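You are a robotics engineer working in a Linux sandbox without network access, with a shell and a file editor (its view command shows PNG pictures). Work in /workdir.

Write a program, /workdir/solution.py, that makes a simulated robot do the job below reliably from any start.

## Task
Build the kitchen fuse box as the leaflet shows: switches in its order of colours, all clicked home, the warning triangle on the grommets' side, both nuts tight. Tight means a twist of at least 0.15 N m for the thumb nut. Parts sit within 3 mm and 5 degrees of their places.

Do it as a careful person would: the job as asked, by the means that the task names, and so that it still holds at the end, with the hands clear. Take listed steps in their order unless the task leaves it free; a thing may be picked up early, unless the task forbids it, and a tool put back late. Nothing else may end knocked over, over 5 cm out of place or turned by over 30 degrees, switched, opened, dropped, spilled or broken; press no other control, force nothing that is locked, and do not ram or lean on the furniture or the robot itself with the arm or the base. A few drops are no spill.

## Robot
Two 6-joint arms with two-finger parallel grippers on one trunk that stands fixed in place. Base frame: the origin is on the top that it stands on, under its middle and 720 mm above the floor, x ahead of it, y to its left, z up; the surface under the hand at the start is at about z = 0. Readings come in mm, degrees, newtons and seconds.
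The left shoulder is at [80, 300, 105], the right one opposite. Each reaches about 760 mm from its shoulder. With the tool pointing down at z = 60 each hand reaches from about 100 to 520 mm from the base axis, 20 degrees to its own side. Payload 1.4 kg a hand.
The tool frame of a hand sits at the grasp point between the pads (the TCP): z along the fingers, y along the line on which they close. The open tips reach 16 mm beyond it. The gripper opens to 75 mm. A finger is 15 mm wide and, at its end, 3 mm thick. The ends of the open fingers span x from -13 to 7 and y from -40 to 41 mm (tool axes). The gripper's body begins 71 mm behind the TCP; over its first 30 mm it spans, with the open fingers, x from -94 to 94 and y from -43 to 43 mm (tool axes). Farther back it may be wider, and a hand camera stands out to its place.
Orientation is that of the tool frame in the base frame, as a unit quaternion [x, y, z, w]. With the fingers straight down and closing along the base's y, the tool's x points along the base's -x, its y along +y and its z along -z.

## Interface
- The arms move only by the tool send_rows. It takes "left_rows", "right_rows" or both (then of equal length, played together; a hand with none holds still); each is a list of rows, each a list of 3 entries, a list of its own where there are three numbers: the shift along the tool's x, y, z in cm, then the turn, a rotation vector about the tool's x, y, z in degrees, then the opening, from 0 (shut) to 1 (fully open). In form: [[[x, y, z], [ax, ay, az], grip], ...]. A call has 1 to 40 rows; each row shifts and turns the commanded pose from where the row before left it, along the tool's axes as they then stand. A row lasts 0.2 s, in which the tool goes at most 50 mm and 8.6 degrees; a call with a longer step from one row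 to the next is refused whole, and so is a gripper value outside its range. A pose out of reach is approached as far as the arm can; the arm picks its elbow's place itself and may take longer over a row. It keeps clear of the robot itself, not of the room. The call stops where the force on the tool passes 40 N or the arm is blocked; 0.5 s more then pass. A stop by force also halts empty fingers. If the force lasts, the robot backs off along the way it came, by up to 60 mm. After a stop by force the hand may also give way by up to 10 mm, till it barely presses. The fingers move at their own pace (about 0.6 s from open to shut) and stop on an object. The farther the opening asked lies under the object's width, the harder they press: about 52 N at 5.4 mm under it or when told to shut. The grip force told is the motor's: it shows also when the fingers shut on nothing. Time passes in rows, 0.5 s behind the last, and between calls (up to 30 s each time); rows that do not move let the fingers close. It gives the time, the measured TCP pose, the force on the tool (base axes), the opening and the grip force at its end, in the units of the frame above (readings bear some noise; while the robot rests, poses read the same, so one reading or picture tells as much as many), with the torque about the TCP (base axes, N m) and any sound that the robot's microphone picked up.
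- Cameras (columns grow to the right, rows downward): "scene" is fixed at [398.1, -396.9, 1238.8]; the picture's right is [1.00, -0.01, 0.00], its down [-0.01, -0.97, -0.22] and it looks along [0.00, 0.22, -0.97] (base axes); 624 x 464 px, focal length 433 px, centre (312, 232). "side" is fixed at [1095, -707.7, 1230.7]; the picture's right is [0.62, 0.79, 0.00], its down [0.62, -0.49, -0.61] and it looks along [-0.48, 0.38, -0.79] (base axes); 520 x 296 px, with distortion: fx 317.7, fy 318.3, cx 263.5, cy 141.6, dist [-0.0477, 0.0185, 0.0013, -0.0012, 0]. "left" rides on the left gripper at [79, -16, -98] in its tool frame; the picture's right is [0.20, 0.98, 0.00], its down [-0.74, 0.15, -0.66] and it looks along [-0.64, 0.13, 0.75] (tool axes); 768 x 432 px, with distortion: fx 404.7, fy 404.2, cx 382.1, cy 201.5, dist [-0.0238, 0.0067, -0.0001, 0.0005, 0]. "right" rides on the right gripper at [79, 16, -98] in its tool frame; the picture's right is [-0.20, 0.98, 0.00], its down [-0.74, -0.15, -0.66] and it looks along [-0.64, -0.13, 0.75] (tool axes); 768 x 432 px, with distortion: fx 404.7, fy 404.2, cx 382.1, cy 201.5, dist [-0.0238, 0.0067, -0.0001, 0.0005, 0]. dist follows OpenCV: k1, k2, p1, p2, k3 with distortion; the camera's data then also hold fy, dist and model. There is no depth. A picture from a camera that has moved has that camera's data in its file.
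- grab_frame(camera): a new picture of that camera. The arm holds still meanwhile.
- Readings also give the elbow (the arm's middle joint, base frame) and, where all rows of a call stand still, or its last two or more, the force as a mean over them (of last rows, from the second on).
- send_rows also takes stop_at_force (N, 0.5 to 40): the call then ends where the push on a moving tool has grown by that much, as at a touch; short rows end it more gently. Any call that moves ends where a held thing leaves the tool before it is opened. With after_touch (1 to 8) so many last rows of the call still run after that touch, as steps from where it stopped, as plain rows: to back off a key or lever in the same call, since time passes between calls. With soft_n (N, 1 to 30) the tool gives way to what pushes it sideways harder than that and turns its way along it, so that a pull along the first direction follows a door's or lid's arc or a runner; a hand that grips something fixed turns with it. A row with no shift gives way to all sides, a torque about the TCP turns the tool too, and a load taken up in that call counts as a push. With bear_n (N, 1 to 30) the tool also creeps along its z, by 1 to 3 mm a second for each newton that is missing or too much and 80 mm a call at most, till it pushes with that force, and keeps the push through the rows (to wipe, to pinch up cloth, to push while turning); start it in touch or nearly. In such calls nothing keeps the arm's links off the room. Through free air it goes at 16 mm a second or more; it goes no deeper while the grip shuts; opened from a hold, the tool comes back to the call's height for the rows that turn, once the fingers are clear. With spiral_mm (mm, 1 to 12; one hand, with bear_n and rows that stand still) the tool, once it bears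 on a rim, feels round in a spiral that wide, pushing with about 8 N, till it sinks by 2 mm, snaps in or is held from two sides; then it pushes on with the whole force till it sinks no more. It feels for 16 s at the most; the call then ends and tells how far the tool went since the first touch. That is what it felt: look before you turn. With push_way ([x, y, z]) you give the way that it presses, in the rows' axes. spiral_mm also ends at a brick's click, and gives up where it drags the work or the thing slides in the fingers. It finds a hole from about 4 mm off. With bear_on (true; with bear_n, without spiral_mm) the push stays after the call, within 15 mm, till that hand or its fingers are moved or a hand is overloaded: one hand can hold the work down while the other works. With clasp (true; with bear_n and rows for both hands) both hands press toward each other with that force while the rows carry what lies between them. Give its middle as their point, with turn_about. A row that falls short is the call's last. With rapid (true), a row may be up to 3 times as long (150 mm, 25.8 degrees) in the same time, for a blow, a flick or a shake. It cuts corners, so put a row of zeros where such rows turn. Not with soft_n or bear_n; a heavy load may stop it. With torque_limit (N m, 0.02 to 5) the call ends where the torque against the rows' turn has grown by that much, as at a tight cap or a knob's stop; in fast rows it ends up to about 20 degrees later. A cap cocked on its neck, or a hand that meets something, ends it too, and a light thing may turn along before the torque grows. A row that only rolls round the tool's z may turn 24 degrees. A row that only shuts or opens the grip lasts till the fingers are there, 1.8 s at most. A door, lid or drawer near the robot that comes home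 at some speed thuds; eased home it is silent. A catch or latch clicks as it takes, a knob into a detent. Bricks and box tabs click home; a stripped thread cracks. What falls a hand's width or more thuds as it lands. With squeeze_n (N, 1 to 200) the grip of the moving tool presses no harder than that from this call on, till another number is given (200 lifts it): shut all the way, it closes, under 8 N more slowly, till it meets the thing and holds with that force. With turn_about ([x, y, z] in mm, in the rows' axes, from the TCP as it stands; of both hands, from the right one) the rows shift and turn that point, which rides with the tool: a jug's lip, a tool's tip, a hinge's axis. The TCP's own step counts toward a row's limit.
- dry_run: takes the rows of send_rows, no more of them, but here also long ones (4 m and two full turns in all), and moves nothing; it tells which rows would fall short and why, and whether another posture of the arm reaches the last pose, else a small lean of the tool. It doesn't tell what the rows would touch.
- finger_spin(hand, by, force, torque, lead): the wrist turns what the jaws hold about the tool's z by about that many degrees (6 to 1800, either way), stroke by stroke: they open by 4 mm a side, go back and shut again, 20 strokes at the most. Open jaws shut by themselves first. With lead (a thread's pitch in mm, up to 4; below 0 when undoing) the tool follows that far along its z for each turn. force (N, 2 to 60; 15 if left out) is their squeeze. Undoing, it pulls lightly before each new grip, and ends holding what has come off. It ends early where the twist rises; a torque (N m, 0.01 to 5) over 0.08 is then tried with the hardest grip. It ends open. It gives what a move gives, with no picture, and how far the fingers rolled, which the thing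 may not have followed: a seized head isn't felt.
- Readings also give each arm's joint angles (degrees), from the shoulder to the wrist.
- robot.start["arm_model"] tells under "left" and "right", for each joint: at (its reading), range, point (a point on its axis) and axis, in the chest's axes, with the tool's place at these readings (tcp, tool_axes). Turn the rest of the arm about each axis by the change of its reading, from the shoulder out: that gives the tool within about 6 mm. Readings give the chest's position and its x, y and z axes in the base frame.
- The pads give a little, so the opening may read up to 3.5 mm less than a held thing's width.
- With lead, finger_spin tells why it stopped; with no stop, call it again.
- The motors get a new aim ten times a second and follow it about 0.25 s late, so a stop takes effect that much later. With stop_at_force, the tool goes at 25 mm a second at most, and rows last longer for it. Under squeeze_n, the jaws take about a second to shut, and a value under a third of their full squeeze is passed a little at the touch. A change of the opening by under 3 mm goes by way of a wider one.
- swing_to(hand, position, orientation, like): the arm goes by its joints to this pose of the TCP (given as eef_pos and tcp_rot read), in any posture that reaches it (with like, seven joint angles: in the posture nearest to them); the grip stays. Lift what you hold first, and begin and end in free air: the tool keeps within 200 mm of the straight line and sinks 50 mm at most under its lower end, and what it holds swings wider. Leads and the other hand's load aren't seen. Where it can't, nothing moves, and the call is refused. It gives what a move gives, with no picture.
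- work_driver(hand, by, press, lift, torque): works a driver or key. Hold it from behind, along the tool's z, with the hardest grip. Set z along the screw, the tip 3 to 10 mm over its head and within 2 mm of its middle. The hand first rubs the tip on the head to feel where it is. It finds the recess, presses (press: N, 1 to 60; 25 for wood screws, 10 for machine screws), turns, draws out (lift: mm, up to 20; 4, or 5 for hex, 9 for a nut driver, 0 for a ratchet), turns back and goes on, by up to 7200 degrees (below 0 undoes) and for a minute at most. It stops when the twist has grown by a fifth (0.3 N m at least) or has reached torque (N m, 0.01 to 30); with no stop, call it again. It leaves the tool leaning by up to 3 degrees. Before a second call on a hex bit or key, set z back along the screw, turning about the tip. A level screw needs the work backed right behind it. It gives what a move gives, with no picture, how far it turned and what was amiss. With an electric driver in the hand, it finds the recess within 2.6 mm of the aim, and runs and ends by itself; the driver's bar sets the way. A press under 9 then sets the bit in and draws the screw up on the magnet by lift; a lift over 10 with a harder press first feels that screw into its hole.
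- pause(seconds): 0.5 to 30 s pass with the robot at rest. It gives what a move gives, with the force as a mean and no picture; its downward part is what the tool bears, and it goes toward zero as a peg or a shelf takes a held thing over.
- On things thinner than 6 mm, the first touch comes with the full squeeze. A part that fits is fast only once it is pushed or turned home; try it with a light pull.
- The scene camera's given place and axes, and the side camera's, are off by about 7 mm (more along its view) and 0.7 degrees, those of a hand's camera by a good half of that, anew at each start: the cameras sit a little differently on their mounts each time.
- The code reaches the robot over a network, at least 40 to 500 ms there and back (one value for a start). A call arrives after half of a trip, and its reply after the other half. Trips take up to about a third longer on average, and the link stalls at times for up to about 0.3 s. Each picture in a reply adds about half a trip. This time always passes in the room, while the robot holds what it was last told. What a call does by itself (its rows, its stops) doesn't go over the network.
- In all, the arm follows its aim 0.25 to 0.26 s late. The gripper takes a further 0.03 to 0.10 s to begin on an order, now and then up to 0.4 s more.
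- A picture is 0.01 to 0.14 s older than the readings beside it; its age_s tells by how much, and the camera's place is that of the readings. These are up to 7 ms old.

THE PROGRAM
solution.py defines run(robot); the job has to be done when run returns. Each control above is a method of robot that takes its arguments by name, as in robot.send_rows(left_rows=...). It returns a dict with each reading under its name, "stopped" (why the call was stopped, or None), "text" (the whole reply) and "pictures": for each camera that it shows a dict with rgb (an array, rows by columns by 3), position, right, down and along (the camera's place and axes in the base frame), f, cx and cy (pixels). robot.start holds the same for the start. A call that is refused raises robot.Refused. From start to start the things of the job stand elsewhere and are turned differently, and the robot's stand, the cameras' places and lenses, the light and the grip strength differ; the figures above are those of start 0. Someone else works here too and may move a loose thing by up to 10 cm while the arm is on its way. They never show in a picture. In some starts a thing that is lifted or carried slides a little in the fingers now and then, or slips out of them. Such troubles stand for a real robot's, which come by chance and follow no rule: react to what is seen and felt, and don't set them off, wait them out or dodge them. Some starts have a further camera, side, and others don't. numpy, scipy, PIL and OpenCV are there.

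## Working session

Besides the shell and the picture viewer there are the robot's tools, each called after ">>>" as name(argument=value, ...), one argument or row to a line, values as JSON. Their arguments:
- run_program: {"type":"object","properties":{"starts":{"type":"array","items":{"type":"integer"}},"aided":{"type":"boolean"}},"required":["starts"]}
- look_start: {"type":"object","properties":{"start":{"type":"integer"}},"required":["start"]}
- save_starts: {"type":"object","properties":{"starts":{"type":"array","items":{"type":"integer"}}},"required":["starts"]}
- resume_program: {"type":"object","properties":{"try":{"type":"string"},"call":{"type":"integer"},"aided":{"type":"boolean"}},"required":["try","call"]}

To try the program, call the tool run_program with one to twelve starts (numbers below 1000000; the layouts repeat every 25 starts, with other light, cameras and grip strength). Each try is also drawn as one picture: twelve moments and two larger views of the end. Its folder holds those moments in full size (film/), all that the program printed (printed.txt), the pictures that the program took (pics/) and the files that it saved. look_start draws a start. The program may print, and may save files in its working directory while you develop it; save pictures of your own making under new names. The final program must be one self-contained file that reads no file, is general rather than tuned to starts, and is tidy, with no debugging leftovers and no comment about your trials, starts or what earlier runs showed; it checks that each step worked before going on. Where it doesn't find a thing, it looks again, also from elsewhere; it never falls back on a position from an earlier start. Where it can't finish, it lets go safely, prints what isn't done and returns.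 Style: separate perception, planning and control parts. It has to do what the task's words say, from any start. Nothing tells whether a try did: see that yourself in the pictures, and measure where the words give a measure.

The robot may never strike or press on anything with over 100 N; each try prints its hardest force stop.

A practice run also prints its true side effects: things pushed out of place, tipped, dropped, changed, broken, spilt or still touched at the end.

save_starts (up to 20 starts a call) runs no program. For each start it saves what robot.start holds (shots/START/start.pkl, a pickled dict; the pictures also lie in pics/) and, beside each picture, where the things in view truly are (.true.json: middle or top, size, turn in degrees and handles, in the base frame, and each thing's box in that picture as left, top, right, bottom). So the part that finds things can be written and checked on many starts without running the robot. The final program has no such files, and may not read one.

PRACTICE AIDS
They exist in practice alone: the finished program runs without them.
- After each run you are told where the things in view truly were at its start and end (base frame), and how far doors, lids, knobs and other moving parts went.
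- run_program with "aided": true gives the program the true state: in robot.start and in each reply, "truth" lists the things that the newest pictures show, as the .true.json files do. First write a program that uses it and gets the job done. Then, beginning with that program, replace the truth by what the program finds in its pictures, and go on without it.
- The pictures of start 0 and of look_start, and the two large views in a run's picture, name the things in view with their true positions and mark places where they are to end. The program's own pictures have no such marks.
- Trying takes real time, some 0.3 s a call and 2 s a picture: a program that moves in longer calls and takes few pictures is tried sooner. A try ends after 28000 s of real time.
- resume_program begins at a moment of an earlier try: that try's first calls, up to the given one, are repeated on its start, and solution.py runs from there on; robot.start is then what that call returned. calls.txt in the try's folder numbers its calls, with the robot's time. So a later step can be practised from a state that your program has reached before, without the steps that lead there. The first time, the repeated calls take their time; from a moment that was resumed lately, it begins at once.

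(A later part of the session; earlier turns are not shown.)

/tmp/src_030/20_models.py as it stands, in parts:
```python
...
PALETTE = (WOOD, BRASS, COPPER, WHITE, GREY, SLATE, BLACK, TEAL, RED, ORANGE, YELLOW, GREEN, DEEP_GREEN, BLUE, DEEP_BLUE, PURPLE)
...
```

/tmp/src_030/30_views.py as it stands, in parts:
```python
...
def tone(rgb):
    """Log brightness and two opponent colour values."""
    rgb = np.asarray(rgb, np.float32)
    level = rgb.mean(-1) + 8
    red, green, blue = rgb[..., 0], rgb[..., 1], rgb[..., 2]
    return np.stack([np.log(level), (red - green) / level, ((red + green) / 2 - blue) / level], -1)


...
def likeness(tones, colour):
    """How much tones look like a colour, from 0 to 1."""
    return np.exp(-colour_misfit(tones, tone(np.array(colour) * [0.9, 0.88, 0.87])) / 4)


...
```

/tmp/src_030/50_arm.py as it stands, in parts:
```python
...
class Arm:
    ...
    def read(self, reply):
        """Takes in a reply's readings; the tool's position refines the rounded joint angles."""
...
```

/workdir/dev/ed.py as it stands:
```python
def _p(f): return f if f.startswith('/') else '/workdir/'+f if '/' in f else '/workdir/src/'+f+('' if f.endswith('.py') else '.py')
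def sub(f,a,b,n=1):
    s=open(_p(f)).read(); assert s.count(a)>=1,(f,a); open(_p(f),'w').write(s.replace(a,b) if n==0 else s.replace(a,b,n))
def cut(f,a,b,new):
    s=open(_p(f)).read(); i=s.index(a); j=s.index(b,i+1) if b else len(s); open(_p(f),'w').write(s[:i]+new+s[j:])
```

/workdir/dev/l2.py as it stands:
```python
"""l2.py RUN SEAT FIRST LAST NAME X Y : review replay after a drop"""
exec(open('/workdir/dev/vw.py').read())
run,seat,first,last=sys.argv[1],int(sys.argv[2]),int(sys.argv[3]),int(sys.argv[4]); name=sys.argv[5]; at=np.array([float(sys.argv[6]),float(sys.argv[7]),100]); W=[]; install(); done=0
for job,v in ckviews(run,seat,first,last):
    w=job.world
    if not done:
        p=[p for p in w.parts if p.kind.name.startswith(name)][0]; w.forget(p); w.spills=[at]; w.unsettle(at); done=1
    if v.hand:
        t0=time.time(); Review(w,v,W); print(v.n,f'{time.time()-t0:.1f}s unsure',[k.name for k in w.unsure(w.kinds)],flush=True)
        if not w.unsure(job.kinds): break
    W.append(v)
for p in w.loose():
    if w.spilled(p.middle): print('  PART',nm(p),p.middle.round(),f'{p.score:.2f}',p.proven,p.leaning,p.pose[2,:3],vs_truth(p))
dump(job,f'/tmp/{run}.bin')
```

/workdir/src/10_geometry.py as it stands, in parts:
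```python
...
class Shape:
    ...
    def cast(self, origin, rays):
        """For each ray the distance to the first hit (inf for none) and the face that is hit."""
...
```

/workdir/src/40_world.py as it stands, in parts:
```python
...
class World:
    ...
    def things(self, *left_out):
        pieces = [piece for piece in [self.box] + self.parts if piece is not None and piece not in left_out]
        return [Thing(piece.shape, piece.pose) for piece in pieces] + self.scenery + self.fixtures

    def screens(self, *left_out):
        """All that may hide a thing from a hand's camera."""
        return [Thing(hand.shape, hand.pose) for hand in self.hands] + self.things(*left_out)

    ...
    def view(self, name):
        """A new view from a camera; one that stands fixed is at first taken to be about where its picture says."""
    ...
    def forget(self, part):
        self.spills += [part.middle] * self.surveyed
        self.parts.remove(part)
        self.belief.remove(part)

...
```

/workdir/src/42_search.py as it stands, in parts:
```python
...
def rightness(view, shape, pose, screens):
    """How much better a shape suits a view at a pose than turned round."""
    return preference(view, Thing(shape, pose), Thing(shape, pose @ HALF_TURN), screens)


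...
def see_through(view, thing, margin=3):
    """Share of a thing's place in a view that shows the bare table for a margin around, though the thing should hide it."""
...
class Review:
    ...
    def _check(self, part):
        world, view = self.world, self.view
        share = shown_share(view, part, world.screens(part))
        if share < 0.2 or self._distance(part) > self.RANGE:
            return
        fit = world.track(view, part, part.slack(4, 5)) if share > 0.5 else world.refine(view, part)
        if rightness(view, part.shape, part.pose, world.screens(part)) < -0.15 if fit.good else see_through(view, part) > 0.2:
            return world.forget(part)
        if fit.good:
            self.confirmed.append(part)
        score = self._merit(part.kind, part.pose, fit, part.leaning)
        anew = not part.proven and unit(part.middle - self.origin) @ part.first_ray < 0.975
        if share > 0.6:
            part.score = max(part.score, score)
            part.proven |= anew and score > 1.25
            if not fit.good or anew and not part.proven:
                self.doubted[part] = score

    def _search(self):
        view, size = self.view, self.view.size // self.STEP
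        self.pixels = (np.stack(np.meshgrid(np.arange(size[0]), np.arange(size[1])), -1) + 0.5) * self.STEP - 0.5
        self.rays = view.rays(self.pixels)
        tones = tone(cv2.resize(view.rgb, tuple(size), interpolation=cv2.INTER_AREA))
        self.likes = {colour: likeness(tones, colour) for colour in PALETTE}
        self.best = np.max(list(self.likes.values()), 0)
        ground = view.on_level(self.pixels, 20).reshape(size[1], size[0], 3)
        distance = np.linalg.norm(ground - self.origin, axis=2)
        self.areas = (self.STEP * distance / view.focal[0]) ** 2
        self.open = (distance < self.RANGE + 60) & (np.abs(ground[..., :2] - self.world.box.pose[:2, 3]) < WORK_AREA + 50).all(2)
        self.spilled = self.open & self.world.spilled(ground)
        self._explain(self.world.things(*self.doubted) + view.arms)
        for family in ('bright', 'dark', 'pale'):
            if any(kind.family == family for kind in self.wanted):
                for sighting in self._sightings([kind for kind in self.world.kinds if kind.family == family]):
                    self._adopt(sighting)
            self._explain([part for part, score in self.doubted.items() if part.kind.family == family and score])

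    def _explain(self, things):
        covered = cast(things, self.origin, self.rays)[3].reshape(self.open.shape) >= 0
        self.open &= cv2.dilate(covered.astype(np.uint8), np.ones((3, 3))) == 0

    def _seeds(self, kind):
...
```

```bash
cd /workdir; cat src/25_kit.py src/45_space.py src/46_looking.py; cat dev/x_dev.py dev/mk.sh dev/ck.py dev/vw.py
```

```text
# ======================================================================================================
# The kit: kinds of parts, how they can be held, and their seats in the leaflet's order
# ======================================================================================================

PITCHES = (0, 11, -11, 22, -22, 33, -33, 45, -45, 55, -55, 66, -66, 78, -78, 90, -90,
           102, -102, 114, -114, 125, -125, 135, -135, 147, -147, 158, -158, 169, -169, 180)


class Grasp:
    """A pose of the tool in a part's frame, with the part's width there and a cost: the lower, the surer.

    A weak grasp lies too far from the part's middle to lift it, but will do to drag it. The way back frees the fingers.
    """

    def __init__(self, pose, width, cost=0.0, weak=False, back=shift(z=-20)):
        self.pose, self.width, self.cost, self.weak, self.back = pose, width, cost, weak, back
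        self.square, self.play = self, 0.0

    def skewed(self, roll, yaw):
        """The same grasp begun askew and with the fingers farther apart: the part turns square as they shut."""
        grasp = Grasp(self.pose @ about(PAD, turn('x', roll) @ turn('z', yaw)), self.width, self.cost, self.weak, self.back)
        grasp.square, grasp.play = self, 0.4 * (abs(roll) + abs(yaw))
        return grasp

    @property
    def slant(self):
        """Degrees between the fingers and the part's own way down."""
        return float(np.degrees(np.arccos(np.clip(-self.pose[2, 2], -1, 1))))

    def opening(self, spare):
        return min(self.width + self.play + spare, FULL_OPENING)


def pinches(axis, width, spots, cost=0.0, pitches=PITCHES, weak=False):
    """Grasps that close along an axis with the pads on the spots, from both sides and pitched about that axis."""
    facing = {'x': turn('z', 90), 'y': np.eye(4), 'z': turn('x', 90)}[axis]
    return [Grasp(shift(*spot) @ facing @ turn('z', yaw) @ turn('y', -pitch) @ DOWN @ shift(*-PAD), width, cost, weak)
            for spot in spots for yaw in (0, 180) for pitch in pitches]


class Kind:
    """A kind of part. It may lie on the table turned by any of the tumbles, and looks the same turned by the twins.

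    The key is the colour by which it is spotted, and the par is a score that its fits seldom fall under.
    A kind with a holder stands upright only in that.
    """

    def __init__(self, name, shape, key, par, grasps, tumbles=(), twins=(0,), count=1, holder=None):
        self.name, self.shape, self.key, self.par, self.count, self.holder = name, shape, key, par, count, holder
        self.twins = [turn('z', angle) for angle in twins]
        self.rests = [shift(z=3 if holder else 0) @ self._resting(np.eye(4))] + [self._resting(turn(*tumble)) for tumble in tumbles]
        self.guises = [Shape(shape.solids + holder_shape(-3).solids) if holder else shape] + [shape] * len(tumbles)
        self.steady = self.rests[1:] if holder else self.rests
        self.lies = [rest @ twin for rest in self.rests for twin in self.twins[:2]]
        self._grasps = grasps
        keyed = np.vstack([solid.corners for solid in shape.solids if (solid.colour == key).all()])
        self.key_point, self.key_area = (keyed.min(0) + keyed.max(0)) / 2, np.sort(np.ptp(keyed, axis=0))[1:].prod()
        self.family = 'dark' if max(key) < 100 else 'pale' if min(key) > 170 else 'bright'

    def laid(self, pose):
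        """The pose at rest on the table that is nearest to a pose."""
        rest = max(self.lies, key=lambda rest: rest[2, :3] @ pose[2, :3])
        return planar(*apply(pose, self.shape.middle)[:2], yaw_of(pose @ inverse(rest))) @ rest

    def leanings(self):
        """Evenly spread ways in which the part may lean on other things, with its lowest corner on the table."""
        return [self._resting(turn('x', tilt) @ turn('z', angle)) for tilt, step in ((0, 360), (18, 45), (42, 30), (68, 22.5), (90, 22.5), (110, 22.5))
                for angle in np.arange(0, 360 / len(self.twins), step)]

    def _resting(self, rotation):
        middle, corners = apply(rotation, self.shape.middle), apply(rotation, self.shape.corners)
        return shift(-middle[0], -middle[1], -corners[:, 2].min()) @ rotation

    def room(self, pose, opening):
        """How far the hand is from the part, with the tool at a pose in the part's frame."""
        hull = hand_hull(opening)
        return (self.shape.distance(apply(pose, hull[:, :3])) - hull[:, 3]).min()

    def grasps(self):
        """The grasps, raised a little where they graze the part or the table, that leave enough of both pads on the part."""
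        pad = np.array([(x, 0, z) for z in np.arange(15, -6, -1) for x in np.arange(6, np.interp(z, *FINGER.T[:2]), -1)])
        kept = []
        for grasp in self._grasps:
            downward = [rest for rest in self.lies if (rest @ grasp.pose)[2, 2] < -0.38]
            if not downward:
                continue
            pose, hull = grasp.pose, hand_hull(grasp.opening(5))
            for rest in downward:
                height = (apply(rest @ pose, hull[:, :3])[:, 2] - hull[:, 3]).min()
                if -3.5 < height < 1.5:
                    pose = shift(*rest[2, :3] * (1.5 - height)) @ pose
            raised = (shift(z=rise) @ pose for rise in np.arange(0, 5, 0.7))
            pose = next((higher for higher in raised if self.room(higher, grasp.opening(5)) > 1.4), None)
            if pose is None:
                continue
            area = min((self.shape.distance(apply(pose, pad + [0, y, 0])) < 0).sum() for y in both(grasp.width / 2 - 1))
            if area > (3 if grasp.cost > 1 else 25):
                back = next(shift(z=-z) for z in range(20, 120, 6) if self.room(pose @ shift(z=-z), grasp.width / 2) > 7 or z > 110)
                kept.append(Grasp(pose, grasp.width, grasp.cost + 60 / max(area, 25), grasp.weak, back))
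        return kept


class Seat:
    """Where a part of a kind belongs in the box, and the offsets from there by which it comes in, farthest first.

    The part goes home in one of three ways: 'click', 'slide' or 'screw'. The spot is where it may be pressed on.
    A part that stops higher above its seat than the catch has missed its way.
    """

    def __init__(self, kind, pose, entry, way, spot, catch=3.2):
        self.kind, self.pose, self.way, self.spot, self.catch = kind, pose, way, np.array(spot, float), catch
        self.entry = [shift(*offset) for offset in entry]
        self.part, self.home = None, False

    def miss(self, pose):
        """The twist, in the box's axes, by which a part at a pose in the box is off this seat."""
        twists = [to_twist(shift(*-self.pose[:3, 3]) @ pose @ inverse(twin)) for twin in self.kind.twins]
        return min(twists, key=lambda twist: np.linalg.norm(twist[3:])) * [1, 1, 1, 1, 1, self.way != 'screw']

    def takes(self, pose, across, up, angle):
        """Whether a part at a pose in the box is off this seat by less than these bounds."""
        miss = self.miss(pose)
        return np.linalg.norm(miss[:2]) < across and miss[2] < up and np.degrees(np.linalg.norm(miss[3:])) < angle


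def module_grasps(poles, top):
    sideways = pinches('x', 18 * poles - 0.6, [(0, 10, 62), (0, 0, 40)] if top > 60 else [(0, 0, 38)], 0.5, PITCHES[:13])
    return sideways + pinches('z', SHOULDER, [(0, y, SHOULDER / 2) for y in both(34)], 0.8)


def switch_kind(name, colour, poles):
    nose = pinches('y', 45, [(x, 0, z) for x in (0, -2.5, 2.5) for z in (68, 63)], 0, PITCHES[:21])
    return Kind(name, switch_shape(colour, poles), colour, 1.35, nose + module_grasps(poles, NOSE_TOP), [('y', 90), ('y', -90)])


def surge_base_kind():
    clips = pinches('y', 45.4, [(x, 0, 54) for x in (0, -2.5, 2.5)], 0, PITCHES[:21])
    return Kind('surge protector base', surge_base_shape(), WHITE, 1.45, clips + module_grasps(1, 57), [('y', 90), ('y', -90)])


def bar_kind(name, colour):
    grasps = pinches('y', 14, [(0, 0, 12)]) + pinches('y', 14, [(x, 0, 12) for x in both(20)], 0.7, PITCHES[:9])
    grasps += pinches('x', 60, [(0, 0, 10)], 0.5) + pinches('z', 22.2, [(0, 0, 11.1)], 0.8)
    return Kind(name, bar_shape(colour), colour, 1.15, grasps, [('x', 90), ('x', 180)], (0, 180))


def grommet_kind():
    grasps = pinches('y', 12.9, [(0, 0, 13)]) + pinches('x', 31.8, [(0, 0, 13)], 0.5) + pinches('z', 20.3, [(0, 0, 10.15)], 0.8)
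    return Kind('cable grommet', grommet_shape(), BLACK, 1.35, grasps, [('x', 90), ('y', 90)], (0, 180), 2)


def comb_kind():
    grasps = pinches('x', 19.6, [(0, 0, 20.5), (0, 0, 22.5)], 0, PITCHES[:23] + (51, -51, 58, -58))
    grasps += pinches('y', 9.6, [(0, 0, 20.5)], 0, PITCHES[:9]) + pinches('z', 13.5, [(x, 0, 6.75) for x in (-45, -27, 27, 45)], 1.5)
    holder = Kind('comb holder', holder_shape(), SHADOW, 1.35, [], [], (0, 180))
    return Kind('busbar comb', comb_shape(), SLATE, 1.22, grasps, [('x', 90)], (0, 180), holder=holder)


def cartridge_kind():
    grasps = pinches('y', 38, [(x, 0, z) for x in (0, -2, 2) for z in (21, 19)], 0, PITCHES[:7])
    grasps += pinches('y', 38, [(0, 0, 15)]) + pinches('x', 17, [(0, 0, 15)], 0.5) + pinches('z', 24, [(0, 0, 12)], 0.8)
    return Kind('surge cartridge', cartridge_shape(), TEAL, 1.4, grasps, [('y', 90), ('x', 90), ('x', 180)], (0, 180))


def cover_kind():
    grasps = [grasp for x in (0, -25, 25, -50, 50) for grasp in pinches('y', 54.4, [(x, 0, 60)], (x / 30) ** 2, PITCHES[:11])]
    grasps += pinches('x', 3.4, [(x, 0, 60) for x in both(91.9)], 0, PITCHES[:11], True)
    grasps += pinches('y', 54.4, [(x, 0, 60) for x in both(84)], 0, PITCHES[:11], True)
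    return Kind('fuse box cover', cover_shape(), YELLOW, 1.35, grasps)


def nut_kind():
    grasps = [Grasp(turn('z', angle) @ grasp.pose, grasp.width)
              for angle in range(0, 180, 20) for grasp in pinches('y', 24.4, [(0, 0, 10.4)], 0, PITCHES[:11])]
    return Kind('thumb nut', nut_shape(), BLACK, 1.35, grasps, [], range(0, 360, 20), 2)


def window_kind():
    grasps = pinches('y', 10.2, [(0, 0, 13)], 0, PITCHES[:11]) + pinches('x', 38.4, [(0, 0, 13)], 0.5, PITCHES[:11])
    grasps += pinches('y', 54.2, [(x, 0, 6) for x in both(70)], 0, PITCHES[:11], True)
    return Kind('clear window', window_shape(), GREY, 1.6, grasps, [], (0, 180))


def leaflet_seats():
    """The seats of all parts, in the order of the leaflet's steps."""
    bars = bar_kind('blue neutral bar', DEEP_BLUE), bar_kind('green earth bar', DEEP_GREEN)
    seats = [Seat(kind, shift(*pocket, FLOOR + 1), [(0, 0, 22), (0, 0, 10)], 'click', (0, 0, 22.2)) for kind, pocket in zip(bars, POCKETS)]
    grommet, nut = grommet_kind(), nut_kind()
    seats += [Seat(grommet, shift(*notch, FLOOR + 1), [(0, 0, 34), (0, 0, 25)], 'slide', (0, 0, 20.3)) for notch in NOTCHES]
    row = [switch_kind('red main switch', RED, 2), surge_base_kind(), switch_kind('black leakage switch', BLACK, 2)]
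    row += [switch_kind(name + ' breaker', colour, 1) for name, colour in
            (('purple', PURPLE), ('blue', BLUE), ('yellow', YELLOW), ('orange', ORANGE), ('green', GREEN))]
    for kind, x in zip(row, (-72, -45, -18, 9, 27, 45, 63, 81)):
        entry = [(10, 0, 39), (0, 0, 32)] if x > 70 else [(10, 0, 31 if x > 60 else 21), (0, 0, 9)]
        seats.append(Seat(kind, shift(x, 0, RAIL), entry, 'click', (0, 0, SHOULDER) if kind is row[1] else (0, 10, NOSE_TOP)))
    seats.append(Seat(comb_kind(), shift(36, SOCKET_Y, RAIL + SHOULDER - 8.8), [(0, -6, 24), (0, 0, 13)], 'slide', (0, 0, 25.6)))
    seats.append(Seat(cartridge_kind(), shift(-45, 0, RAIL + SHOULDER), [(0, 0, 38), (0, 0, 28)], 'click', (0, 0, 24), 7.5))
    seats.append(Seat(cover_kind(), shift(z=WALL_TOP), [(0, 0, 72), (0, 0, 22)], 'slide', (0, -42, COVER_TOP)))
    seats += [Seat(nut, shift(*stud, WALL_TOP + COVER_TOP), [(0, 0, 22), (0, 0, 16)], 'screw', (0, 0, NUT_HEIGHT), 9.5) for stud in STUDS]
    seats.append(Seat(window_kind(), shift(z=WALL_TOP + COLLAR_TOP - 4.5), [(0, 0, 18), (0, 0, 9)], 'click', (0, 0, 17.5)))
    return seats

# ======================================================================================================
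# Planning: free space and paths
# ======================================================================================================


class Space:
    """The table and the things on it, as obstacles."""

    FAR = 30.0

    def __init__(self, things):
        self.things = []
        for thing in things:
            corners = apply(thing.pose, thing.shape.corners)
            self.things.append((thing.shape, inverse(thing.pose).astype(np.float32), corners.min(0), corners.max(0)))

    def room(self, centres, radii, table=True):
        """For each set of balls, with centres given as sets by 3 by balls, the least distance from the obstacles."""
        centres, radii = centres.astype(np.float32), radii.astype(np.float32)
        lows, highs = (centres - radii).min(2), (centres + radii).max(2)
        result = np.minimum(lows[:, 2], self.FAR) if table else np.full(len(centres), self.FAR, np.float32)
        for shape, inward, low, high in self.things:
            near = np.flatnonzero(np.maximum(lows - high, low - highs).max(1) < result)
            if len(near):
                local = inward[:3, :3] @ centres[near] + inward[:3, 3:]
                middle, half = (v[:, None].astype(np.float32) for v in (shape.middle, shape.high - shape.middle))
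                rows, which = np.nonzero((np.abs(local - middle) - half).max(1) - radii < result[near, None])
                if len(rows):
                    np.minimum.at(result, near[rows], shape.distance(local[rows, :, which]) - radii[which])
        return result.astype(float)

    def clearance(self, poses, balls, table=True):
        """For each pose, the least distance from the obstacles of balls (x, y, z, radius) that ride with it."""
        columns = np.vstack([balls.T[:3], np.ones(len(balls))], dtype=np.float32)
        return self.room(poses[:, :3].astype(np.float32) @ columns, balls[:, 3], table)


PARKED = np.array([-55, -20, 92, 72, 90, 0.0])
LINK_RADII = np.array([42, 42, 52, 48, 42, 42, 42, 45.0])


def link_centres(points):
    """Centres of balls that cover the upper arm and the forearm, from the points on the joints' axes."""
    return np.stack([points[..., joint, :] + share * (points[..., joint + 1, :] - points[..., joint, :])
                     for joint, shares in ((1, (0.5, 0.75, 1)), (2, (0.2, 0.4, 0.6, 0.8, 1))) for share in shares], -2)


def from_rod(centres, start, end):
    along = (end - start)[..., None, :]
    share = np.clip(((centres - start[..., None, :]) * along).sum(-1) / (along ** 2).sum(-1), 0, 1)
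    return np.linalg.norm(centres - start[..., None, :] - share[..., None] * along, axis=-1)


def body_clearance(model, joints, opening):
    """For an array of postures, about how far the arm is from its own body, the mast and the other arm when parked."""
    tool, points, _ = model.chain(joints)
    # A ball is x, y, z, radius and the share of the opening by which it moves along y.
< truncated lines 263-328 >
...1, 2)
        return np.min([space.clearance(hand.pose_at(joints), balls), space.room(links, LINK_RADII),
                       np.maximum(body_clearance(hand.model, joints, opening) - 2, -1)], 0)

    def needed(joints):
        return np.min([np.minimum(0.6 * own, own - 0.5) + 0.12 * swept(hand, joints, end) for own, end in zip(own_room, ends)]
                      + [np.full(len(joints), 13.0)], 0)

    def leg(a, b):
        return a + np.linspace(0, 1, int(swept(hand, a, b) / 7) + 2)[:, None] * (b - a)

    ends = np.array([hand.joints, goal])
    own_room = room(ends)
    for spare in (0, 60, 250):
        stones = stepping_stones(hand, *ends, spare, spare)
        nodes = np.vstack([ends, stones[room(stones) > needed(stones)]])
        costs = swept(hand, nodes[:, None], nodes[None]) + 25
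        checked = np.zeros(costs.shape, bool)
        for _ in range(250):
            lengths, before = dijkstra(costs, indices=0, return_predecessors=True)
            if lengths[1] > 1e5:
                break
            route = [1]
            while route[0] != 0:
                route.insert(0, before[route[0]])
            open_legs = [(i, j) for i, j in zip(route, route[1:]) if not checked[i, j]]
            if not open_legs:
                postures = np.vstack([leg(nodes[i], nodes[j]) for i, j in zip(route, route[1:])])
                return paced(hand, postures, room(postures))
            for i, j in open_legs:
                postures = leg(nodes[i], nodes[j])
                free = room(postures)
                costs[i, j] = costs[j, i] = costs[i, j] * (1 + np.maximum(25 - free, 0).mean() / 10) if (free > needed(postures)).all() else 1e6
                checked[i, j] = checked[j, i] = True
    return None


def paced(hand, postures, room):
    """A path's postures spaced out in time: slowly at its ends and corners and near obstacles."""
    steps = swept(hand, postures[:-1], postures[1:])
    done = np.cumsum(steps)
    corners = np.r_[0, done[steps < 1e-6], done[-1]]
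    speed = np.minimum(6 + 1.4 * np.maximum(room[1:], 0), 12 + 0.6 * np.abs(done[:, None] - corners).min(1))
    clock = np.r_[0, np.cumsum(np.maximum(steps / speed, np.abs(np.diff(postures, axis=0)).max(1) / 7) + 1e-6)]
    times = np.linspace(0, clock[-1], int(clock[-1]) + 2)[1:]
    return np.array([np.interp(times, clock, column) for column in postures.T]).T


# ======================================================================================================
# Planning: where to look from
# ======================================================================================================

GAZES = unit([[0, -0.22, 1], [-0.5, -0.2, 1], [0.5, -0.2, 1]])
ATTITUDES = np.array([turn('z', heading) @ turn('y', pitch) @ turn('x', roll) @ DOWN for heading in range(0, 360, 20)
                      for pitch in range(-60, 49, 12) for roll in (-24, -12, 0, 12, 24)])


def viewpoints(hand, opening, space, things, points, distance, near, used=(), headroom=85):
    """Postures, best first, from which the hand's camera sees the points from about a distance.

    They lie close to a given posture and not behind the robot, keep the fingers high and the camera off the places used.
    """
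    attitude, gaze, factors = (a.ravel() for a in np.meshgrid(range(len(ATTITUDES)), range(len(GAZES)), [0.7, 0.85, 1, 1.2, 1.5, 2]))
    cameras = (ATTITUDES @ hand.camera.local)[attitude]
    rays = np.einsum('nij,nj->ni', cameras[:, :3, :3], GAZES[gaze])
    cameras[:, :3, 3] = points.mean(0) - rays * (distance * factors)[:, None]
    tools = cameras @ inverse(hand.camera.local)
    costs = strain(hand, tools, opening) + 4 * np.abs(np.log(factors)) + 1.5 * (gaze > 0) + 5 * (1 + rays[:, 2]) + 9 * np.maximum(rays[:, 2] + 0.75, 0)
    costs += (np.maximum(headroom + 16 - tools[:, 2, 3], 0) / 15) ** 2
    for place in used:
        costs += 8 * np.exp(-(np.linalg.norm(cameras[:, :3, 3] - place, axis=1) / 130) ** 2)
    alive = np.flatnonzero(np.isfinite(costs))
    joints = hand.readings_for(tools[alive])
    costs = costs[alive] + swept(hand, joints, near) / 130 + np.where(np.abs(joints[:, 0]) > 105, np.inf, 0)
    order = np.argsort(costs)[:500]
    costs[order] += crowding(space.clearance(tools[alive[order]], hand_hull(opening, 8)) - 10, 18)
    options = []
    for index in sorted(order, key=costs.__getitem__)[:50]:
        if np.isinf(costs[index]) or (options and costs[index] > min(options)[0] + 1.5):
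            break
        screens = things + [Thing(hand_shape(opening), tools[alive[index]])] + hand.links(joints[index])
        hidden = 1 - in_sight(hand.lens, cameras[alive[index]], screens, points).mean()
        options.append((costs[index] + 9 * hidden, index))
    return [joints[index] for _, index in sorted(options)]

# ---------------- development wrapper (not part of the final program) ----------------
import pickle, time, io, base64, zlib, traceback, sys
np.set_printoptions(precision=2,suppress=True,linewidth=200)
def fmt(t): return np.round(np.array(t)*[1,1,1,57.3,57.3,57.3],2)
CAP=5400
class Abort(Exception): pass
class Rec:
    def __init__(s,r): s.r=r; s.start=r.start; s.Refused=r.Refused; s.log=[('start',{},r.start,None)]; s.n=0; s.t=0; s.truth=r.start.get('truth'); s.wall=0; s.seen=list(s.truth or [])
    def __getattr__(s,n):
        f=getattr(s.r,n)
        def call(**k):
            t0=time.time()
            if t0-D['t0']>CAP: raise Abort()
            try: o=f(**k)
            except s.Refused as e: s.n+=1; s.log.append((n,k,'refused',s.n)); print('REFUSED',n,e); raise
            s.wall+=time.time()-t0; s.n+=1; s.t=o.get('t',s.t)
            s.log.append((n,k,{a:b for a,b in o.items() if a!='pictures'},s.n))
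            if n=='grab_frame':
                s.truth=o.get('truth')
                for t in s.truth or []: s.seen=[u for u in s.seen if not(u['name']==t['name'] and (t['name'] not in('thumb nut','cable grommet') or np.linalg.norm(np.subtract(u['centre'],t['centre']))<15))]+[t]
            extra=[l for l in o['text'].split('\n') if not l.startswith(('t:','left_','right_','chest','truth'))]
            if n not in('send_rows','grab_frame','swing_to') or o.get('stopped') or o.get('heard') or 'out of reach' in o['text']: print(f'    [{s.n}] {n}',{a:b for a,b in k.items() if 'rows' not in a},o.get('stopped'),o.get('heard'),[e[:300] for e in extra[:4]])
            return o
        return call
    def save(s): pickle.dump(s.log,open('log.pkl','wb'))
G=globals(); D={}
def named(job):
    t={'robot':job.world.robot}
    for k,v in G.items():
        if isinstance(v,type) and v.__module__==Job.__module__: t['c'+k]=v
    for k in [s.kind for s in job.seats]+[s.kind.holder for s in job.seats if s.kind.holder]: t['k'+k.name]=k; t['s'+k.name]=k.shape
    return t
def dump(job,name):
    ids={id(v):k for k,v in named(job).items()}
    class P(pickle.Pickler):
        def persistent_id(s,o): return ids.get(id(o))
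        def reducer_override(s,o):
            if isinstance(o,(Shape,View)): return (object.__new__,(type(o),),{k:v for k,v in o.__dict__.items() if k not in('edges','skin','_planes','rgb','bareness')})
            if type(o).__module__==Job.__module__: return (object.__new__,(type(o),),o.__dict__)
            return NotImplemented
    b=io.BytesIO(); P(b).dump(job); open(name,'wb').write(zlib.compress(b.getvalue()))
def load(data,robot):
    class J: pass
    j=J(); j.seats=leaflet_seats(); j.world=J(); j.world.robot=robot; t=named(j)
    class U(pickle.Unpickler):
        def persistent_load(s,k): return t[k]
    job=U(io.BytesIO(zlib.decompress(data))).load()
    job.__dict__.setdefault('given_up',[]); job.failed=[]; job.world.__dict__.setdefault('spills',[]); job.world.__dict__.setdefault('surveyed',True)
    for s,f in zip(job.seats,j.seats): s.__dict__.update({k:v for k,v in f.__dict__.items() if k not in('part','home')}); s.__dict__.setdefault('home',s.part is not None)
    return job
def wrap(cls,name,before=None,after=None):
    f=getattr(cls,name)
    def g(s,*a,**k):
        if before: before(s,*a,**k)
        r=f(s,*a,**k)
        if after: after(s,r,*a,**k)
        return r
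    setattr(cls,name,g)
def nm(p): return p.kind.name if p.kind else 'box' if p is D['job'].world.box else 'scenery'
def match(kind,name): return kind.name==name or (kind.name.endswith('breaker') and name.startswith(kind.name.split()[0]) and name.endswith('breaker'))
def vs_truth(p):
    ts=[t for t in D['r'].seen if p.kind and match(p.kind,t['name'])]
    if not ts: return ''
    t=min(ts,key=lambda t:np.linalg.norm(p.middle-t['centre'])); return f"est-true {(p.middle-t['centre']).round(1)} yaw {(yaw_of(p.pose)-t['yaw']+90)%180-90:.1f} tilt {t['tilt']}"
def tag(): return f"[{D['r'].n} t={D['r'].t:.0f}]"
def state(w):
    tg=D.get('target'); rp=w.arm.reply
    off=fmt(to_twist(inverse(w.world.box.pose@shift(*tg[:3,3]))@w.load.pose@inverse(shift(*-tg[:3,3])@tg))) if w.load and tg is not None else ''
    return f"{tag()} off {off} F {rp[w.hand.side+'_contact_force']} w {w.hand.opening} {w.arm.heard}"
def wk(arm): return D['job'].workers[arm.hand]
def install():
    def refined(s,r,v,p,*a,**k):
        if r.size and not(r.good and (D.get('quiet') or (p.parent is None and p is not D.get('part')))): print(f'    {tag()} fit',nm(p),r,fmt(r.twist),'' if r.good else 'BAD',vs_truth(p))
    wrap(World,'refine',after=refined)
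    wrap(World,'add',after=lambda s,p,*a: print(f'    {tag()} ADD',nm(p),p.middle.round(),p.pose[2,:3].round(1),f'{p.score:.2f}','LEAN'*p.leaning,vs_truth(p)))
    wrap(World,'forget',lambda s,p: print(f'    {tag()} FORGET',nm(p),p.middle.round(),f'{p.score:.2f}'))
    wrap(Job,'survey',lambda s,k,n: print(f'  {tag()} survey',n,[k.name for k in s.world.missing(k)][:5]),lambda s,r,k,n: print(f'  {tag()} surveyed, missing',[k.name for k in s.world.missing(s.world.kinds)],f"wall {time.time()-D['t0']:.0f} robot {D['r'].wall:.0f}"))
    wrap(Ground,'next_target',after=lambda s,r,*a: print(f'    {tag()} target',r.mean(0).round()))
    wrap(Worker,'calibrate',after=lambda s,r: print(f'  {tag()} calibrated',s.hand.offset.value,s.world.box.pose[:3,3],f'{yaw_of(s.world.box.pose):.1f}'))
    wrap(Worker,'take',lambda s,p,g,*a: (D.update(target=None,part=p),print(f'  {tag()} take {nm(p)} {p.middle.round()} {s.hand.side} slant {g.slant:.0f} width {g.width} play {g.play} at {g.pose[:3,3]}')),lambda s,r,p,g,*a: print(f'  {tag()} width {s.hand.opening}'))
    wrap(Worker,'insert',lambda s,seat,t: (D.update(target=t),print(f'  {tag()} insert')),lambda s,r,seat,t: print(f'  {tag()} SEATED',seat.kind.name,seat.home,fmt(seat.miss(seat.part.local))))
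    wrap(Worker,'set_down',lambda s,pl: (D.update(target=None),print(f'  {tag()} set down at',pl[:3,3],pl[2,:3])))
    wrap(Worker,'drag',lambda s,pl: print(f'  {tag()} drag to',pl[:3,3],yaw_of(pl)))
    wrap(Worker,'inspect',after=lambda s,r,seat: print(f'  {tag()} MISS',seat.kind.name,seat.home,r,fmt(seat.miss(seat.part.local))))
    wrap(Worker,'press',lambda s,seat,a: print(f'  {tag()} press',s.hand.side))
    wrap(Worker,'tighten',lambda s,seat,g: print(f'  {tag()} tighten',s.hand.side,f'{g.slant:.0f}'))
    wrap(Arm,'settle',after=lambda s,r,*a: print(f'    settled {r:.2f}',state(wk(s))))
    wrap(Arm,'push',after=lambda s,r,p,f,*a: print(f'    push {f}',state(wk(s))))
    wrap(Arm,'sweep',after=lambda s,r,p,*a: print(f'    sweep {len(p)} twist {r:.2f} M',s.reply[s.side+'_moment'],'j6 %.0f'%s.hand.joints[5],s.reply[s.side+'_grasp_force'],state(wk(s))))
    wrap(Job,'fill',lambda s,seat,*a: (dump(s,f"ck_{s.seats.index(seat)}_{D['r'].n+D.get('n0',0)}.bin"),print(f"{tag()} === seat {s.seats.index(seat)} {seat.kind.name} wall {time.time()-D['t0']:.0f} robot {D['r'].wall:.0f}")))
def begin(robot,ck=None,n0=0):
    r=Rec(robot); D.update(r=r,t0=time.time(),n0=n0); install()
    D['job']=job=load(base64.b64decode(ck),r) if ck else Job(r)
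    return job,r
def report(job):
    for p in job.world.parts: print('  PART',nm(p),p.middle.round(),f'{p.score:.2f}',p.proven,vs_truth(p))
    print('  stands',[t.pose[:2,3].round() for t in job.world.scenery],'fences',len(job.world.fences))
def run(robot):
    out=sys.stdout; sys.stdout=open('trace.txt','w',buffering=1)
    job,r=begin(robot,CK,N0)
    try:
        try:
            if not CK: D['quiet']=1; job.prepare(); D['quiet']=0; report(job)
            for seat in job.seats[:END]:
                if seat not in job.done: job.fill(seat)
            dump(job,f"ck_{END}_{r.n+N0}.bin")
        except Trouble as trouble: print(f'Stopped, as {trouble}.')
        if END>=18: job.finish()
    except Abort: print('ABORTED by the cap')
    except Exception: traceback.print_exc(file=sys.stdout)
    finally: print(tag(),f"wall {time.time()-D['t0']:.0f} robot {D['r'].wall:.0f}"); r.save(); sys.stdout=out; L=open('trace.txt').read().split('\n'); print(f"done {len(job.done)} retries {sum(l.startswith('Trying') for l in L)}",*[l[:160] for l in L[-3:]],sep='|')
#!/bin/bash
# mk.sh END [checkpoint.bin]
cd /workdir
if [ -n "$2" ]; then N0=$(basename $2 .bin | awk -F_ '{print $NF}'); echo "CK='$(base64 -w0 $2)'; N0=$N0; END=$1" > /tmp/ck.py; echo "resume at call $N0"; else echo "CK=None; N0=0; END=$1" > /tmp/ck.py; fi
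dev/build.sh dev/x_dev.py /tmp/ck.py
exec(open('/workdir/dev/env.py').read())
exec(open('/workdir/dev/x_dev.py').read())
import types
def loadck(f):
    class U(pickle.Unpickler): pass
    return load(open(f,'rb').read(),None)
"""views of a run from a checkpoint on, with the checkpoint's world (no updates)"""
exec(open('/workdir/dev/pr.py').read().split("def views")[0])
def ckviews(run,seat,first=None,last=10**9):
    d='/workdir/runs/'+run; r=Log(d); ck=glob.glob(f'{d}/ck_{seat}_*.bin')[0]; job=load(open(ck,'rb').read(),r); n0=int(ck[:-4].split('_')[-1])
    D.update(r=r,job=job,t0=time.time(),quiet=1); w=job.world
    for i,(m,a,o,_) in enumerate(r.log):
        r.n=i
        if i<=(n0 if first is None else first-4) or o=='refused': continue
        if i>last: return
        if m!='grab_frame':
            side=a.get('hand') or ('left' if 'left_rows' in a else 'right'); job.workers[w.hands[side=='right']].arm.read(o); continue
        if first and i<first: continue
        for t in o.get('truth') or []: r.seen=[u for u in r.seen if not(u['name']==t['name'] and (t['name'] not in('thumb nut','cable grommet') or np.linalg.norm(np.subtract(u['centre'],t['centre']))<15))]+[t]
        c=a['camera']
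        v=w.view(c) if c=='scene' else job.workers[w.hands[c=='right']].look()
        v.n=i; v.file=r.pics[i]; v.hand=c!='scene'
        yield job,v
def draw(v,things,others=(),col=(0,255,0)):
    im=np.clip(v.rgb,0,255).astype(np.uint8)[:,:,::-1].copy()
    for t in things:
        o=Outline(v,t,[u for u in others if u is not t],3,2000)
        for q in o.pixels: cv2.circle(im,tuple(np.rint(q).astype(int)),1,col,-1)
    cv2.putText(im,str(getattr(v,'n','')),(3,20),0,0.7,(0,255,255),2)
    return cv2.resize(im,(768,432))
```

```bash
cd /workdir; sed -n 1,301p src/30_views.py | head -330 | grep -n "def \|^class " ; grep -n "def cast" -A32 src/10_geometry.py; grep -n "def likeness" -B8 -A16 src/30_views.py; grep -n "def overlap" -A8 src/*.py; grep -n "def preference" -A25 src/35_fitting.py
```

```text
7:def tone(rgb):
15:def leeway(tones):
20:def sheen(colour, normal, rays):
25:def colour_misfit(seen, expected, lighter=0.0):
37:class View:
40:    def __init__(self, picture, gains=None):
51:    def pixels(self, points):
61:    def project(self, points):
64:    def rays(self, pixels):
69:    def on_level(self, pixels, height):
74:    def inside(self, pixels, margin=2):
77:    def sample(self, pixels):
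82:    def bareness(self):
89:def wood_gains(rgb, before):
104:def cast(things, origin, rays):
127:def upper_points(thing):
134:def in_sight(lens, camera, screens, points):
144:def shaded(colour, normal):
148:class Outline:
151:    def __init__(self, view, thing, others, reach, limit=450):
189:    def __len__(self):
192:    def _measure(self, view, tangent):
211:    def misses(self, view, pose):
215:    def slopes(self, view, pose):
222:    def match(self, misses, spread):
231:    def support(self, misses, spread=1.2):
237:def likeness(tones, colour):
242:def painted(shape, labels, eye, places, size):
255:def template_search(view, shape, rests, centre, radius, screens, count=4):
198:    def cast(self, origin, rays):
199-        """For each ray the distance to the first hit (inf for none) and the face that is hit."""
200-        depth = np.full(len(rays), np.inf)
201-        face = np.zeros(len(rays), int)
202-        centres = self.bounds.mean(1) - origin
203-        radii = np.linalg.norm(self.bounds[:, 1] - self.bounds[:, 0], axis=1) / 2
204-        near = (centres ** 2).sum(1) - (rays @ centres.T) ** 2 < radii ** 2
205-        for solid, start, passing in zip(self.solids, self.starts, near.T):
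206-            which = np.flatnonzero(passing)
207-            if not len(which):
208-                continue
209-            slope = rays[which] @ solid.normals.T
210-            slope[slope == 0] = 1e-12
211-            reach = (solid.offsets - solid.normals @ origin) / slope
212-            entries = np.where(slope < 0, reach, -np.inf)
213-            entry = entries.max(1)
214-            hit = (entry < np.where(slope > 0, reach, np.inf).min(1)) & (entry > 0) & (entry < depth[which])
215-            depth[which[hit]] = entry[hit]
216-            face[which[hit]] = start + entries[hit].argmax(1)
217-        return depth, face
218-
219-
220-class Thing:
221-    """A shape at a pose."""
222-
223-    def __init__(self, shape, pose):
224-        self.shape, self.pose = shape, pose
225-
226-    @property
227-    def middle(self):
228-        return apply(self.pose, self.shape.middle)
229-
230-
229-        return way[rows, best], self.weight * top / (chance.sum(1) + 0.15)
230-
231-    def support(self, misses, spread=1.2):
232-        """Share of the outline that the picture bears out."""
233-        chance = (self.fit * np.exp(-0.5 * ((self.offsets - misses[:, None]) / spread) ** 2)).max(1)
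234-        return float(self.weight @ np.minimum(chance / 0.4, 1) / self.weight.sum())
235-
236-
237:def likeness(tones, colour):
238-    """How much tones look like a colour, from 0 to 1."""
239-    return np.exp(-colour_misfit(tones, tone(np.array(colour) * [0.9, 0.88, 0.87])) / 4)
240-
241-
242-def painted(shape, labels, eye, places, size):
243-    """A picture of a shape's solids, each with its label, where its corners show at the places; -1 elsewhere.
244-
245-    The eye's place in the shape's frame tells which solids lie in front.
246-    """
247-    canvas = np.full(size[::-1], -1, np.int16)
248-    corners = np.split(np.rint(places * 8).astype(np.int32), np.cumsum([len(solid.corners) for solid in shape.solids])[:-1])
249-    apart = np.maximum(np.maximum(shape.bounds[:, 0] - eye, eye - shape.bounds[:, 1]), 0)
250-    for index in np.argsort(-(apart @ [1e-3, 1e-3, 1])):
251-        cv2.fillConvexPoly(canvas, cv2.convexHull(corners[index]), int(labels[index]), shift=3)
252-    return canvas
253-
src/10_geometry.py:231:def overlap(a, b):
src/10_geometry.py-232-    """How deep one thing's surface lies in another thing."""
src/10_geometry.py-233-    return -float(b.shape.distance(apply(inverse(b.pose) @ a.pose, a.shape.skin)).min())
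src/10_geometry.py-234-
53:def preference(view, thing, rival, others):
54-    """How much better a thing suits the picture than a rival does, from -1 to 1, where their colours differ."""
55-    grid = pixel_grid(view, thing, 6000)
56-    seen, rays = tone(view.sample(grid)).reshape(-1, 3), view.rays(grid)
57-    first, second = (cast([candidate] + others, view.pose[:3, 3], rays) for candidate in (thing, rival))
58-    differ = np.abs(first[1] - second[1]).max(1) > 40
59-    misfits = [np.minimum(colour_misfit(seen[differ], tone(shaded(colour[differ], normal[differ]))), 4) for _, colour, normal, _ in (first, second)]
60-    return float((misfits[1] - misfits[0]).sum() / 4 / (differ.sum() + 20))
61-
62-
63-def descend(view, outline, relative, twist, stiffness, spreads):
64-    """Gauss-Newton steps toward the edges in the picture, held back by a prior on the twist."""
65-    worth = 40 / (40 + len(outline)) / 0.5 ** 2
66-    for spread in spreads:
67-        pose = relative @ from_twist(twist)
68-        way, trust = outline.match(outline.misses(view, pose), spread)
69-        slopes = outline.slopes(view, pose)
70-        weighted = slopes * (trust * worth / spread ** 2)[:, None]
71-        information = weighted.T @ slopes
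72-        twist = twist + np.linalg.solve(information + stiffness, weighted.T @ way - stiffness @ twist)
73-    return twist, information
74-
75-
76-def align(view, thing, others, prior, guess=np.zeros(6), within=14.0):
77-    """Fits a thing to a picture. The prior is the covariance of its twist; within bounds the search round the guess, in pixels."""
78-    relative = inverse(view.pose) @ thing.pose
```

```bash
cd /workdir; grep -n "PALETTE" -B14 -A3 src/20_models.py | head -60; sed -n 104,126p src/30_views.py; sed -n 7,36p src/30_views.py
```

```text
19-PITCH_BLACK = (12, 11, 11)
20-GLASS = (143, 127, 110)
21-NICKEL = (170, 160, 150)
22-BRASS = (152, 113, 54)
23-COPPER = (135, 66, 33)
24-TEAL = (55, 155, 162)
25-RED = (215, 48, 42)
26-ORANGE = (262, 132, 50)
27-YELLOW = (262, 200, 55)
28-GREEN = (85, 165, 88)
29-DEEP_GREEN = (52, 120, 54)
30-BLUE = (60, 103, 205)
31-DEEP_BLUE = (34, 72, 165)
32-PURPLE = (126, 73, 180)
33:PALETTE = (WOOD, BRASS, COPPER, WHITE, GREY, SLATE, BLACK, TEAL, RED, ORANGE, YELLOW, GREEN, DEEP_GREEN, BLUE, DEEP_BLUE, PURPLE)
34-
35-FLOOR = 15.0
36-RAIL = 18.6
def cast(things, origin, rays):
    """Distance, colour, face normal and index of the thing that each ray meets; the table is index -1. Glass tints what is behind it."""
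    depth = np.where(rays[:, 2] < -1e-3, -(origin[2] + 8) / np.minimum(rays[:, 2], -1e-3), 1e5)
    colour = np.tile(np.array(WOOD, float), (len(rays), 1))
    normal = np.tile([0.0, 0.0, 1.0], (len(rays), 1))
    owner = np.full(len(rays), -1)
    for index, thing in enumerate(things):
        offset = thing.middle - origin
        which = np.flatnonzero(offset @ offset - np.maximum(rays @ offset, 0) ** 2 < thing.shape.radius ** 2)
        if not len(which):
            continue
        reach, face = thing.shape.cast(apply(inverse(thing.pose), origin), rays[which] @ thing.pose[:3, :3])
        hit = reach < depth[which]
        which, face = which[hit], face[hit]
        depth[which], colour[which], owner[which] = reach[hit], thing.shape.colours[face], index
        normal[which] = thing.shape.normals[face] @ thing.pose[:3, :3].T
    clear = (colour == GLASS).all(1)
    if clear.any():
        behind = cast([thing for thing in things if thing is not things[owner[clear][0]]], origin, rays[clear])
        colour[clear] = np.rint(shaded(*behind[1:3]) * GLASS / WOOD)
    return depth, colour, normal, owner


def tone(rgb):
    """Log brightness and two opponent colour values."""
    rgb = np.asarray(rgb, np.float32)
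    level = rgb.mean(-1) + 8
    red, green, blue = rgb[..., 0], rgb[..., 1], rgb[..., 2]
    return np.stack([np.log(level), (red - green) / level, ((red + green) / 2 - blue) / level], -1)


def leeway(tones):
    """How much more than usual the brightness of tones may vary: a strong colour is told by its hue."""
    return np.maximum(np.linalg.norm(tones[..., 1:], axis=-1) - 0.45, 0)


def sheen(colour, normal, rays):
    """How much lighter than usual faces may look: dark ones that face up mirror the room when seen at a slant."""
    return (colour.max(-1) < 100) * (normal[..., 2] > 0.8) * 2.2 * np.maximum(0.8 + (normal * rays).sum(-1), 0)


def colour_misfit(seen, expected, lighter=0.0):
    """Squared, normalised distance between tones, with room for shade and for being so much lighter."""
    strength = np.linalg.norm(expected[..., 1:], axis=-1)
    along = expected[..., 1:] / (strength[..., None] + 1e-6)
    change = seen[..., 1:] - expected[..., 1:]
    radial = (change * along).sum(-1)
    across = (change ** 2).sum(-1) - radial ** 2
    light = seen[..., 0] - expected[..., 0]
    return ((radial / (0.08 + 0.22 * strength)) ** 2 + across / (0.07 + 0.08 * strength) ** 2
            + (light / (np.where(light < 0, 0.5, 0.35 + lighter) + leeway(expected))) ** 2)
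```

```bash
cd /workdir; export OMP_NUM_THREADS=1 OPENBLAS_NUM_THREADS=1; cat > /tmp/e1.py <<'EOF'
exec(open('/workdir/dev/ed.py').read())
sub('42_search',"""        if rightness(view, part.shape, part.pose, world.screens(part)) < -0.15 if fit.good else see_through(view, part) > 0.2:
            return world.forget(part)
""","""        reversed_ = fit.good and share > 0.6 and rightness(view, part.shape, part.pose, world.screens(part)) < -0.15
        if reversed_ or not fit.good and see_through(view, part) > 0.2:
            return world.forget(part)
""".replace('reversed_','backward'))
sub('42_search',"""        self._explain(self.world.things(*self.doubted) + view.arms)
""","""        self.open &= ~self._spread(cast(self.world.scenery + self.world.fixtures + view.arms, self.origin, self.rays)[3] >= 0)
        self._explain(self.world.things(*self.doubted))
""")
sub('42_search',"""    def _explain(self, things):
        covered = cast(things, self.origin, self.rays)[3].reshape(self.open.shape) >= 0
        self.open &= cv2.dilate(covered.astype(np.uint8), np.ones((3, 3))) == 0
""","""    def _spread(self, mask):
        return cv2.dilate(mask.reshape(self.open.shape).astype(np.uint8), np.ones((3, 3))) > 0

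    def _explain(self, things):
        \"\"\"Rules out the pixels where things show; round a spill, where a part may lie on them, only those that have their colours.\"\"\"
        _, colours, _, owner = cast(things, self.origin, self.rays)
        for colour in np.unique(colours[owner >= 0], axis=0):
            alike = likeness(self.tones, colour) > 0.25 * self.best
            self.open &= ~(self._spread((owner >= 0) & (colours == colour).all(1)) & (alike | ~self.spilled))
""")
sub('42_search',"""        tones = tone(cv2.resize(view.rgb, tuple(size), interpolation=cv2.INTER_AREA))
        self.likes = {colour: likeness(tones, colour) for colour in PALETTE}
""","""        self.tones = tone(cv2.resize(view.rgb, tuple(size), interpolation=cv2.INTER_AREA))
        self.likes = {colour: likeness(self.tones, colour) for colour in PALETTE}
""")
EOF
python /tmp/e1.py; (python dev/l2.py 030_start15 7 480 546 purple 362 69 > /tmp/a.txt 2>&1 &  python dev/l2.py 029_start20 9 799 865 yellow 229 420 > /tmp/b.txt 2>&1; wait); grep -v " fit " /tmp/a.txt | cut -c1-220;  grep -v " fit " /tmp/b.txt | cut -c1-220
```

```text
    [480 t=0] FORGET purple breaker [352.  91.  40.] 1.38
    [483 t=0] FORGET blue breaker [367. -19.  40.] 0.80
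483 45.5s unsure ['purple breaker', 'blue breaker', 'orange breaker']
    [486 t=0] FORGET orange breaker [331.  41.  40.] 1.00
    [486 t=0] ADD purple breaker [343.  57.  22.] [-1.  -0.   0.3] 1.13 LEAN est-true [-9.  -0.6  2.7] yaw -1.7 tilt 73
    [486 t=0] ADD orange breaker [321.  -5.   9.] [-1.  0.  0.] 1.01  est-true [-5.8 -2.7 -0.3] yaw -83.1 tilt 90
486 24.7s unsure ['purple breaker', 'blue breaker', 'orange breaker']
489 4.4s unsure ['purple breaker', 'blue breaker']
492 0.9s unsure ['purple breaker', 'blue breaker']
495 0.5s unsure ['purple breaker', 'blue breaker']
498 4.8s unsure ['blue breaker']
501 0.7s unsure ['blue breaker']
504 0.9s unsure ['blue breaker']
507 0.6s unsure ['blue breaker']
510 1.2s unsure ['blue breaker']
513 0.9s unsure ['blue breaker']
516 1.1s unsure ['blue breaker']
519 1.0s unsure ['blue breaker']
522 0.6s unsure ['blue breaker']
528 0.4s unsure ['blue breaker']
531 2.1s unsure ['blue breaker']
534 2.2s unsure ['blue breaker']
537 1.6s unsure ['blue breaker']
540 2.4s unsure ['blue breaker']
    [543 t=0] ADD blue breaker [408. -35.   9.] [-1.  0.  0.] 1.07  est-true [-10.2  -5.   -9.3] yaw -83.6 tilt 90
    [543 t=0] FORGET blue breaker [408. -35.   9.] 1.07
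    [543 t=0] ADD blue breaker [411. -34.  16.] [ 1.   0.2 -0. ] 0.92 LEAN est-true [-6.8 -4.  -1.9] yaw -4.8 tilt 90
543 19.5s unsure ['blue breaker']
546 2.2s unsure ['blue breaker']
  PART yellow breaker [398. 222.  40.] 1.41 True False [-0.  0.  1.] est-true [-8.  -0.6 -1.1] yaw 0.2 tilt 0
  PART green breaker [370. 157.  40.] 1.30 True False [ 0. -0.  1.] est-true [-8.1 -0.9 -1. ] yaw 0.1 tilt 0
  PART surge cartridge [484. 158.  12.] 1.52 True False [-0. -0.  1.] est-true [-7.4 -0.3  0.1] yaw -0.0 tilt 0
  PART comb holder [270.  83.   6.] 1.34 True False [0. 0. 1.] 
  PART purple breaker [344.  57.  19.] 1.18 True True [-0.93  0.01  0.37] est-true [-7.8 -0.9  0.4] yaw 1.9 tilt 73
  PART orange breaker [320.  -3.   9.] 1.19 True False [-1.  0.  0.] est-true [-6.9 -1.1  0.1] yaw -40.6 tilt 90
  PART blue breaker [411. -34.  17.] 0.92 False True [ 0.97  0.23 -0.02] est-true [-6.8 -3.6 -1.4] yaw -5.5 tilt 90
    [799 t=0] FORGET yellow breaker [304. 553.  40.] 1.26
    [802 t=0] ADD yellow breaker [191. 448.  47.] [-0.  -0.2  1. ] 1.06 LEAN est-true [ 1.9 -6.5  0.3] yaw -0.0 tilt 10
802 35.5s unsure ['yellow breaker', 'orange breaker']
805 0.9s unsure ['yellow breaker', 'orange breaker']
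808 0.8s unsure ['yellow breaker', 'orange breaker']
811 1.1s unsure ['yellow breaker', 'orange breaker']
816 0.6s unsure ['yellow breaker', 'orange breaker']
819 1.2s unsure ['yellow breaker', 'orange breaker']
822 0.9s unsure ['yellow breaker', 'orange breaker']
825 0.4s unsure ['yellow breaker', 'orange breaker']
828 0.3s unsure ['yellow breaker', 'orange breaker']
831 0.4s unsure ['yellow breaker', 'orange breaker']
834 1.1s unsure ['yellow breaker', 'orange breaker']
837 1.7s unsure ['yellow breaker', 'orange breaker']
842 7.8s unsure []
  PART orange breaker [348. 375.  40.] 1.18 True False [0. 0. 1.] est-true [ 1.4 -7.8 -0.9] yaw -0.0 tilt 0
  PART comb holder [229. 428.   5.] 1.32 True False [-0. -0.  1.] 
  PART green breaker [306. 489.  40.] 1.13 True False [0. 0. 1.] est-true [ 1.8 -7.2 -1. ] yaw -0.3 tilt 0
  PART yellow breaker [191. 449.  47.] 1.22 True True [-0.   -0.18  0.98] est-true [ 2.1 -6.5  0.5] yaw 0.1 tilt 10
```

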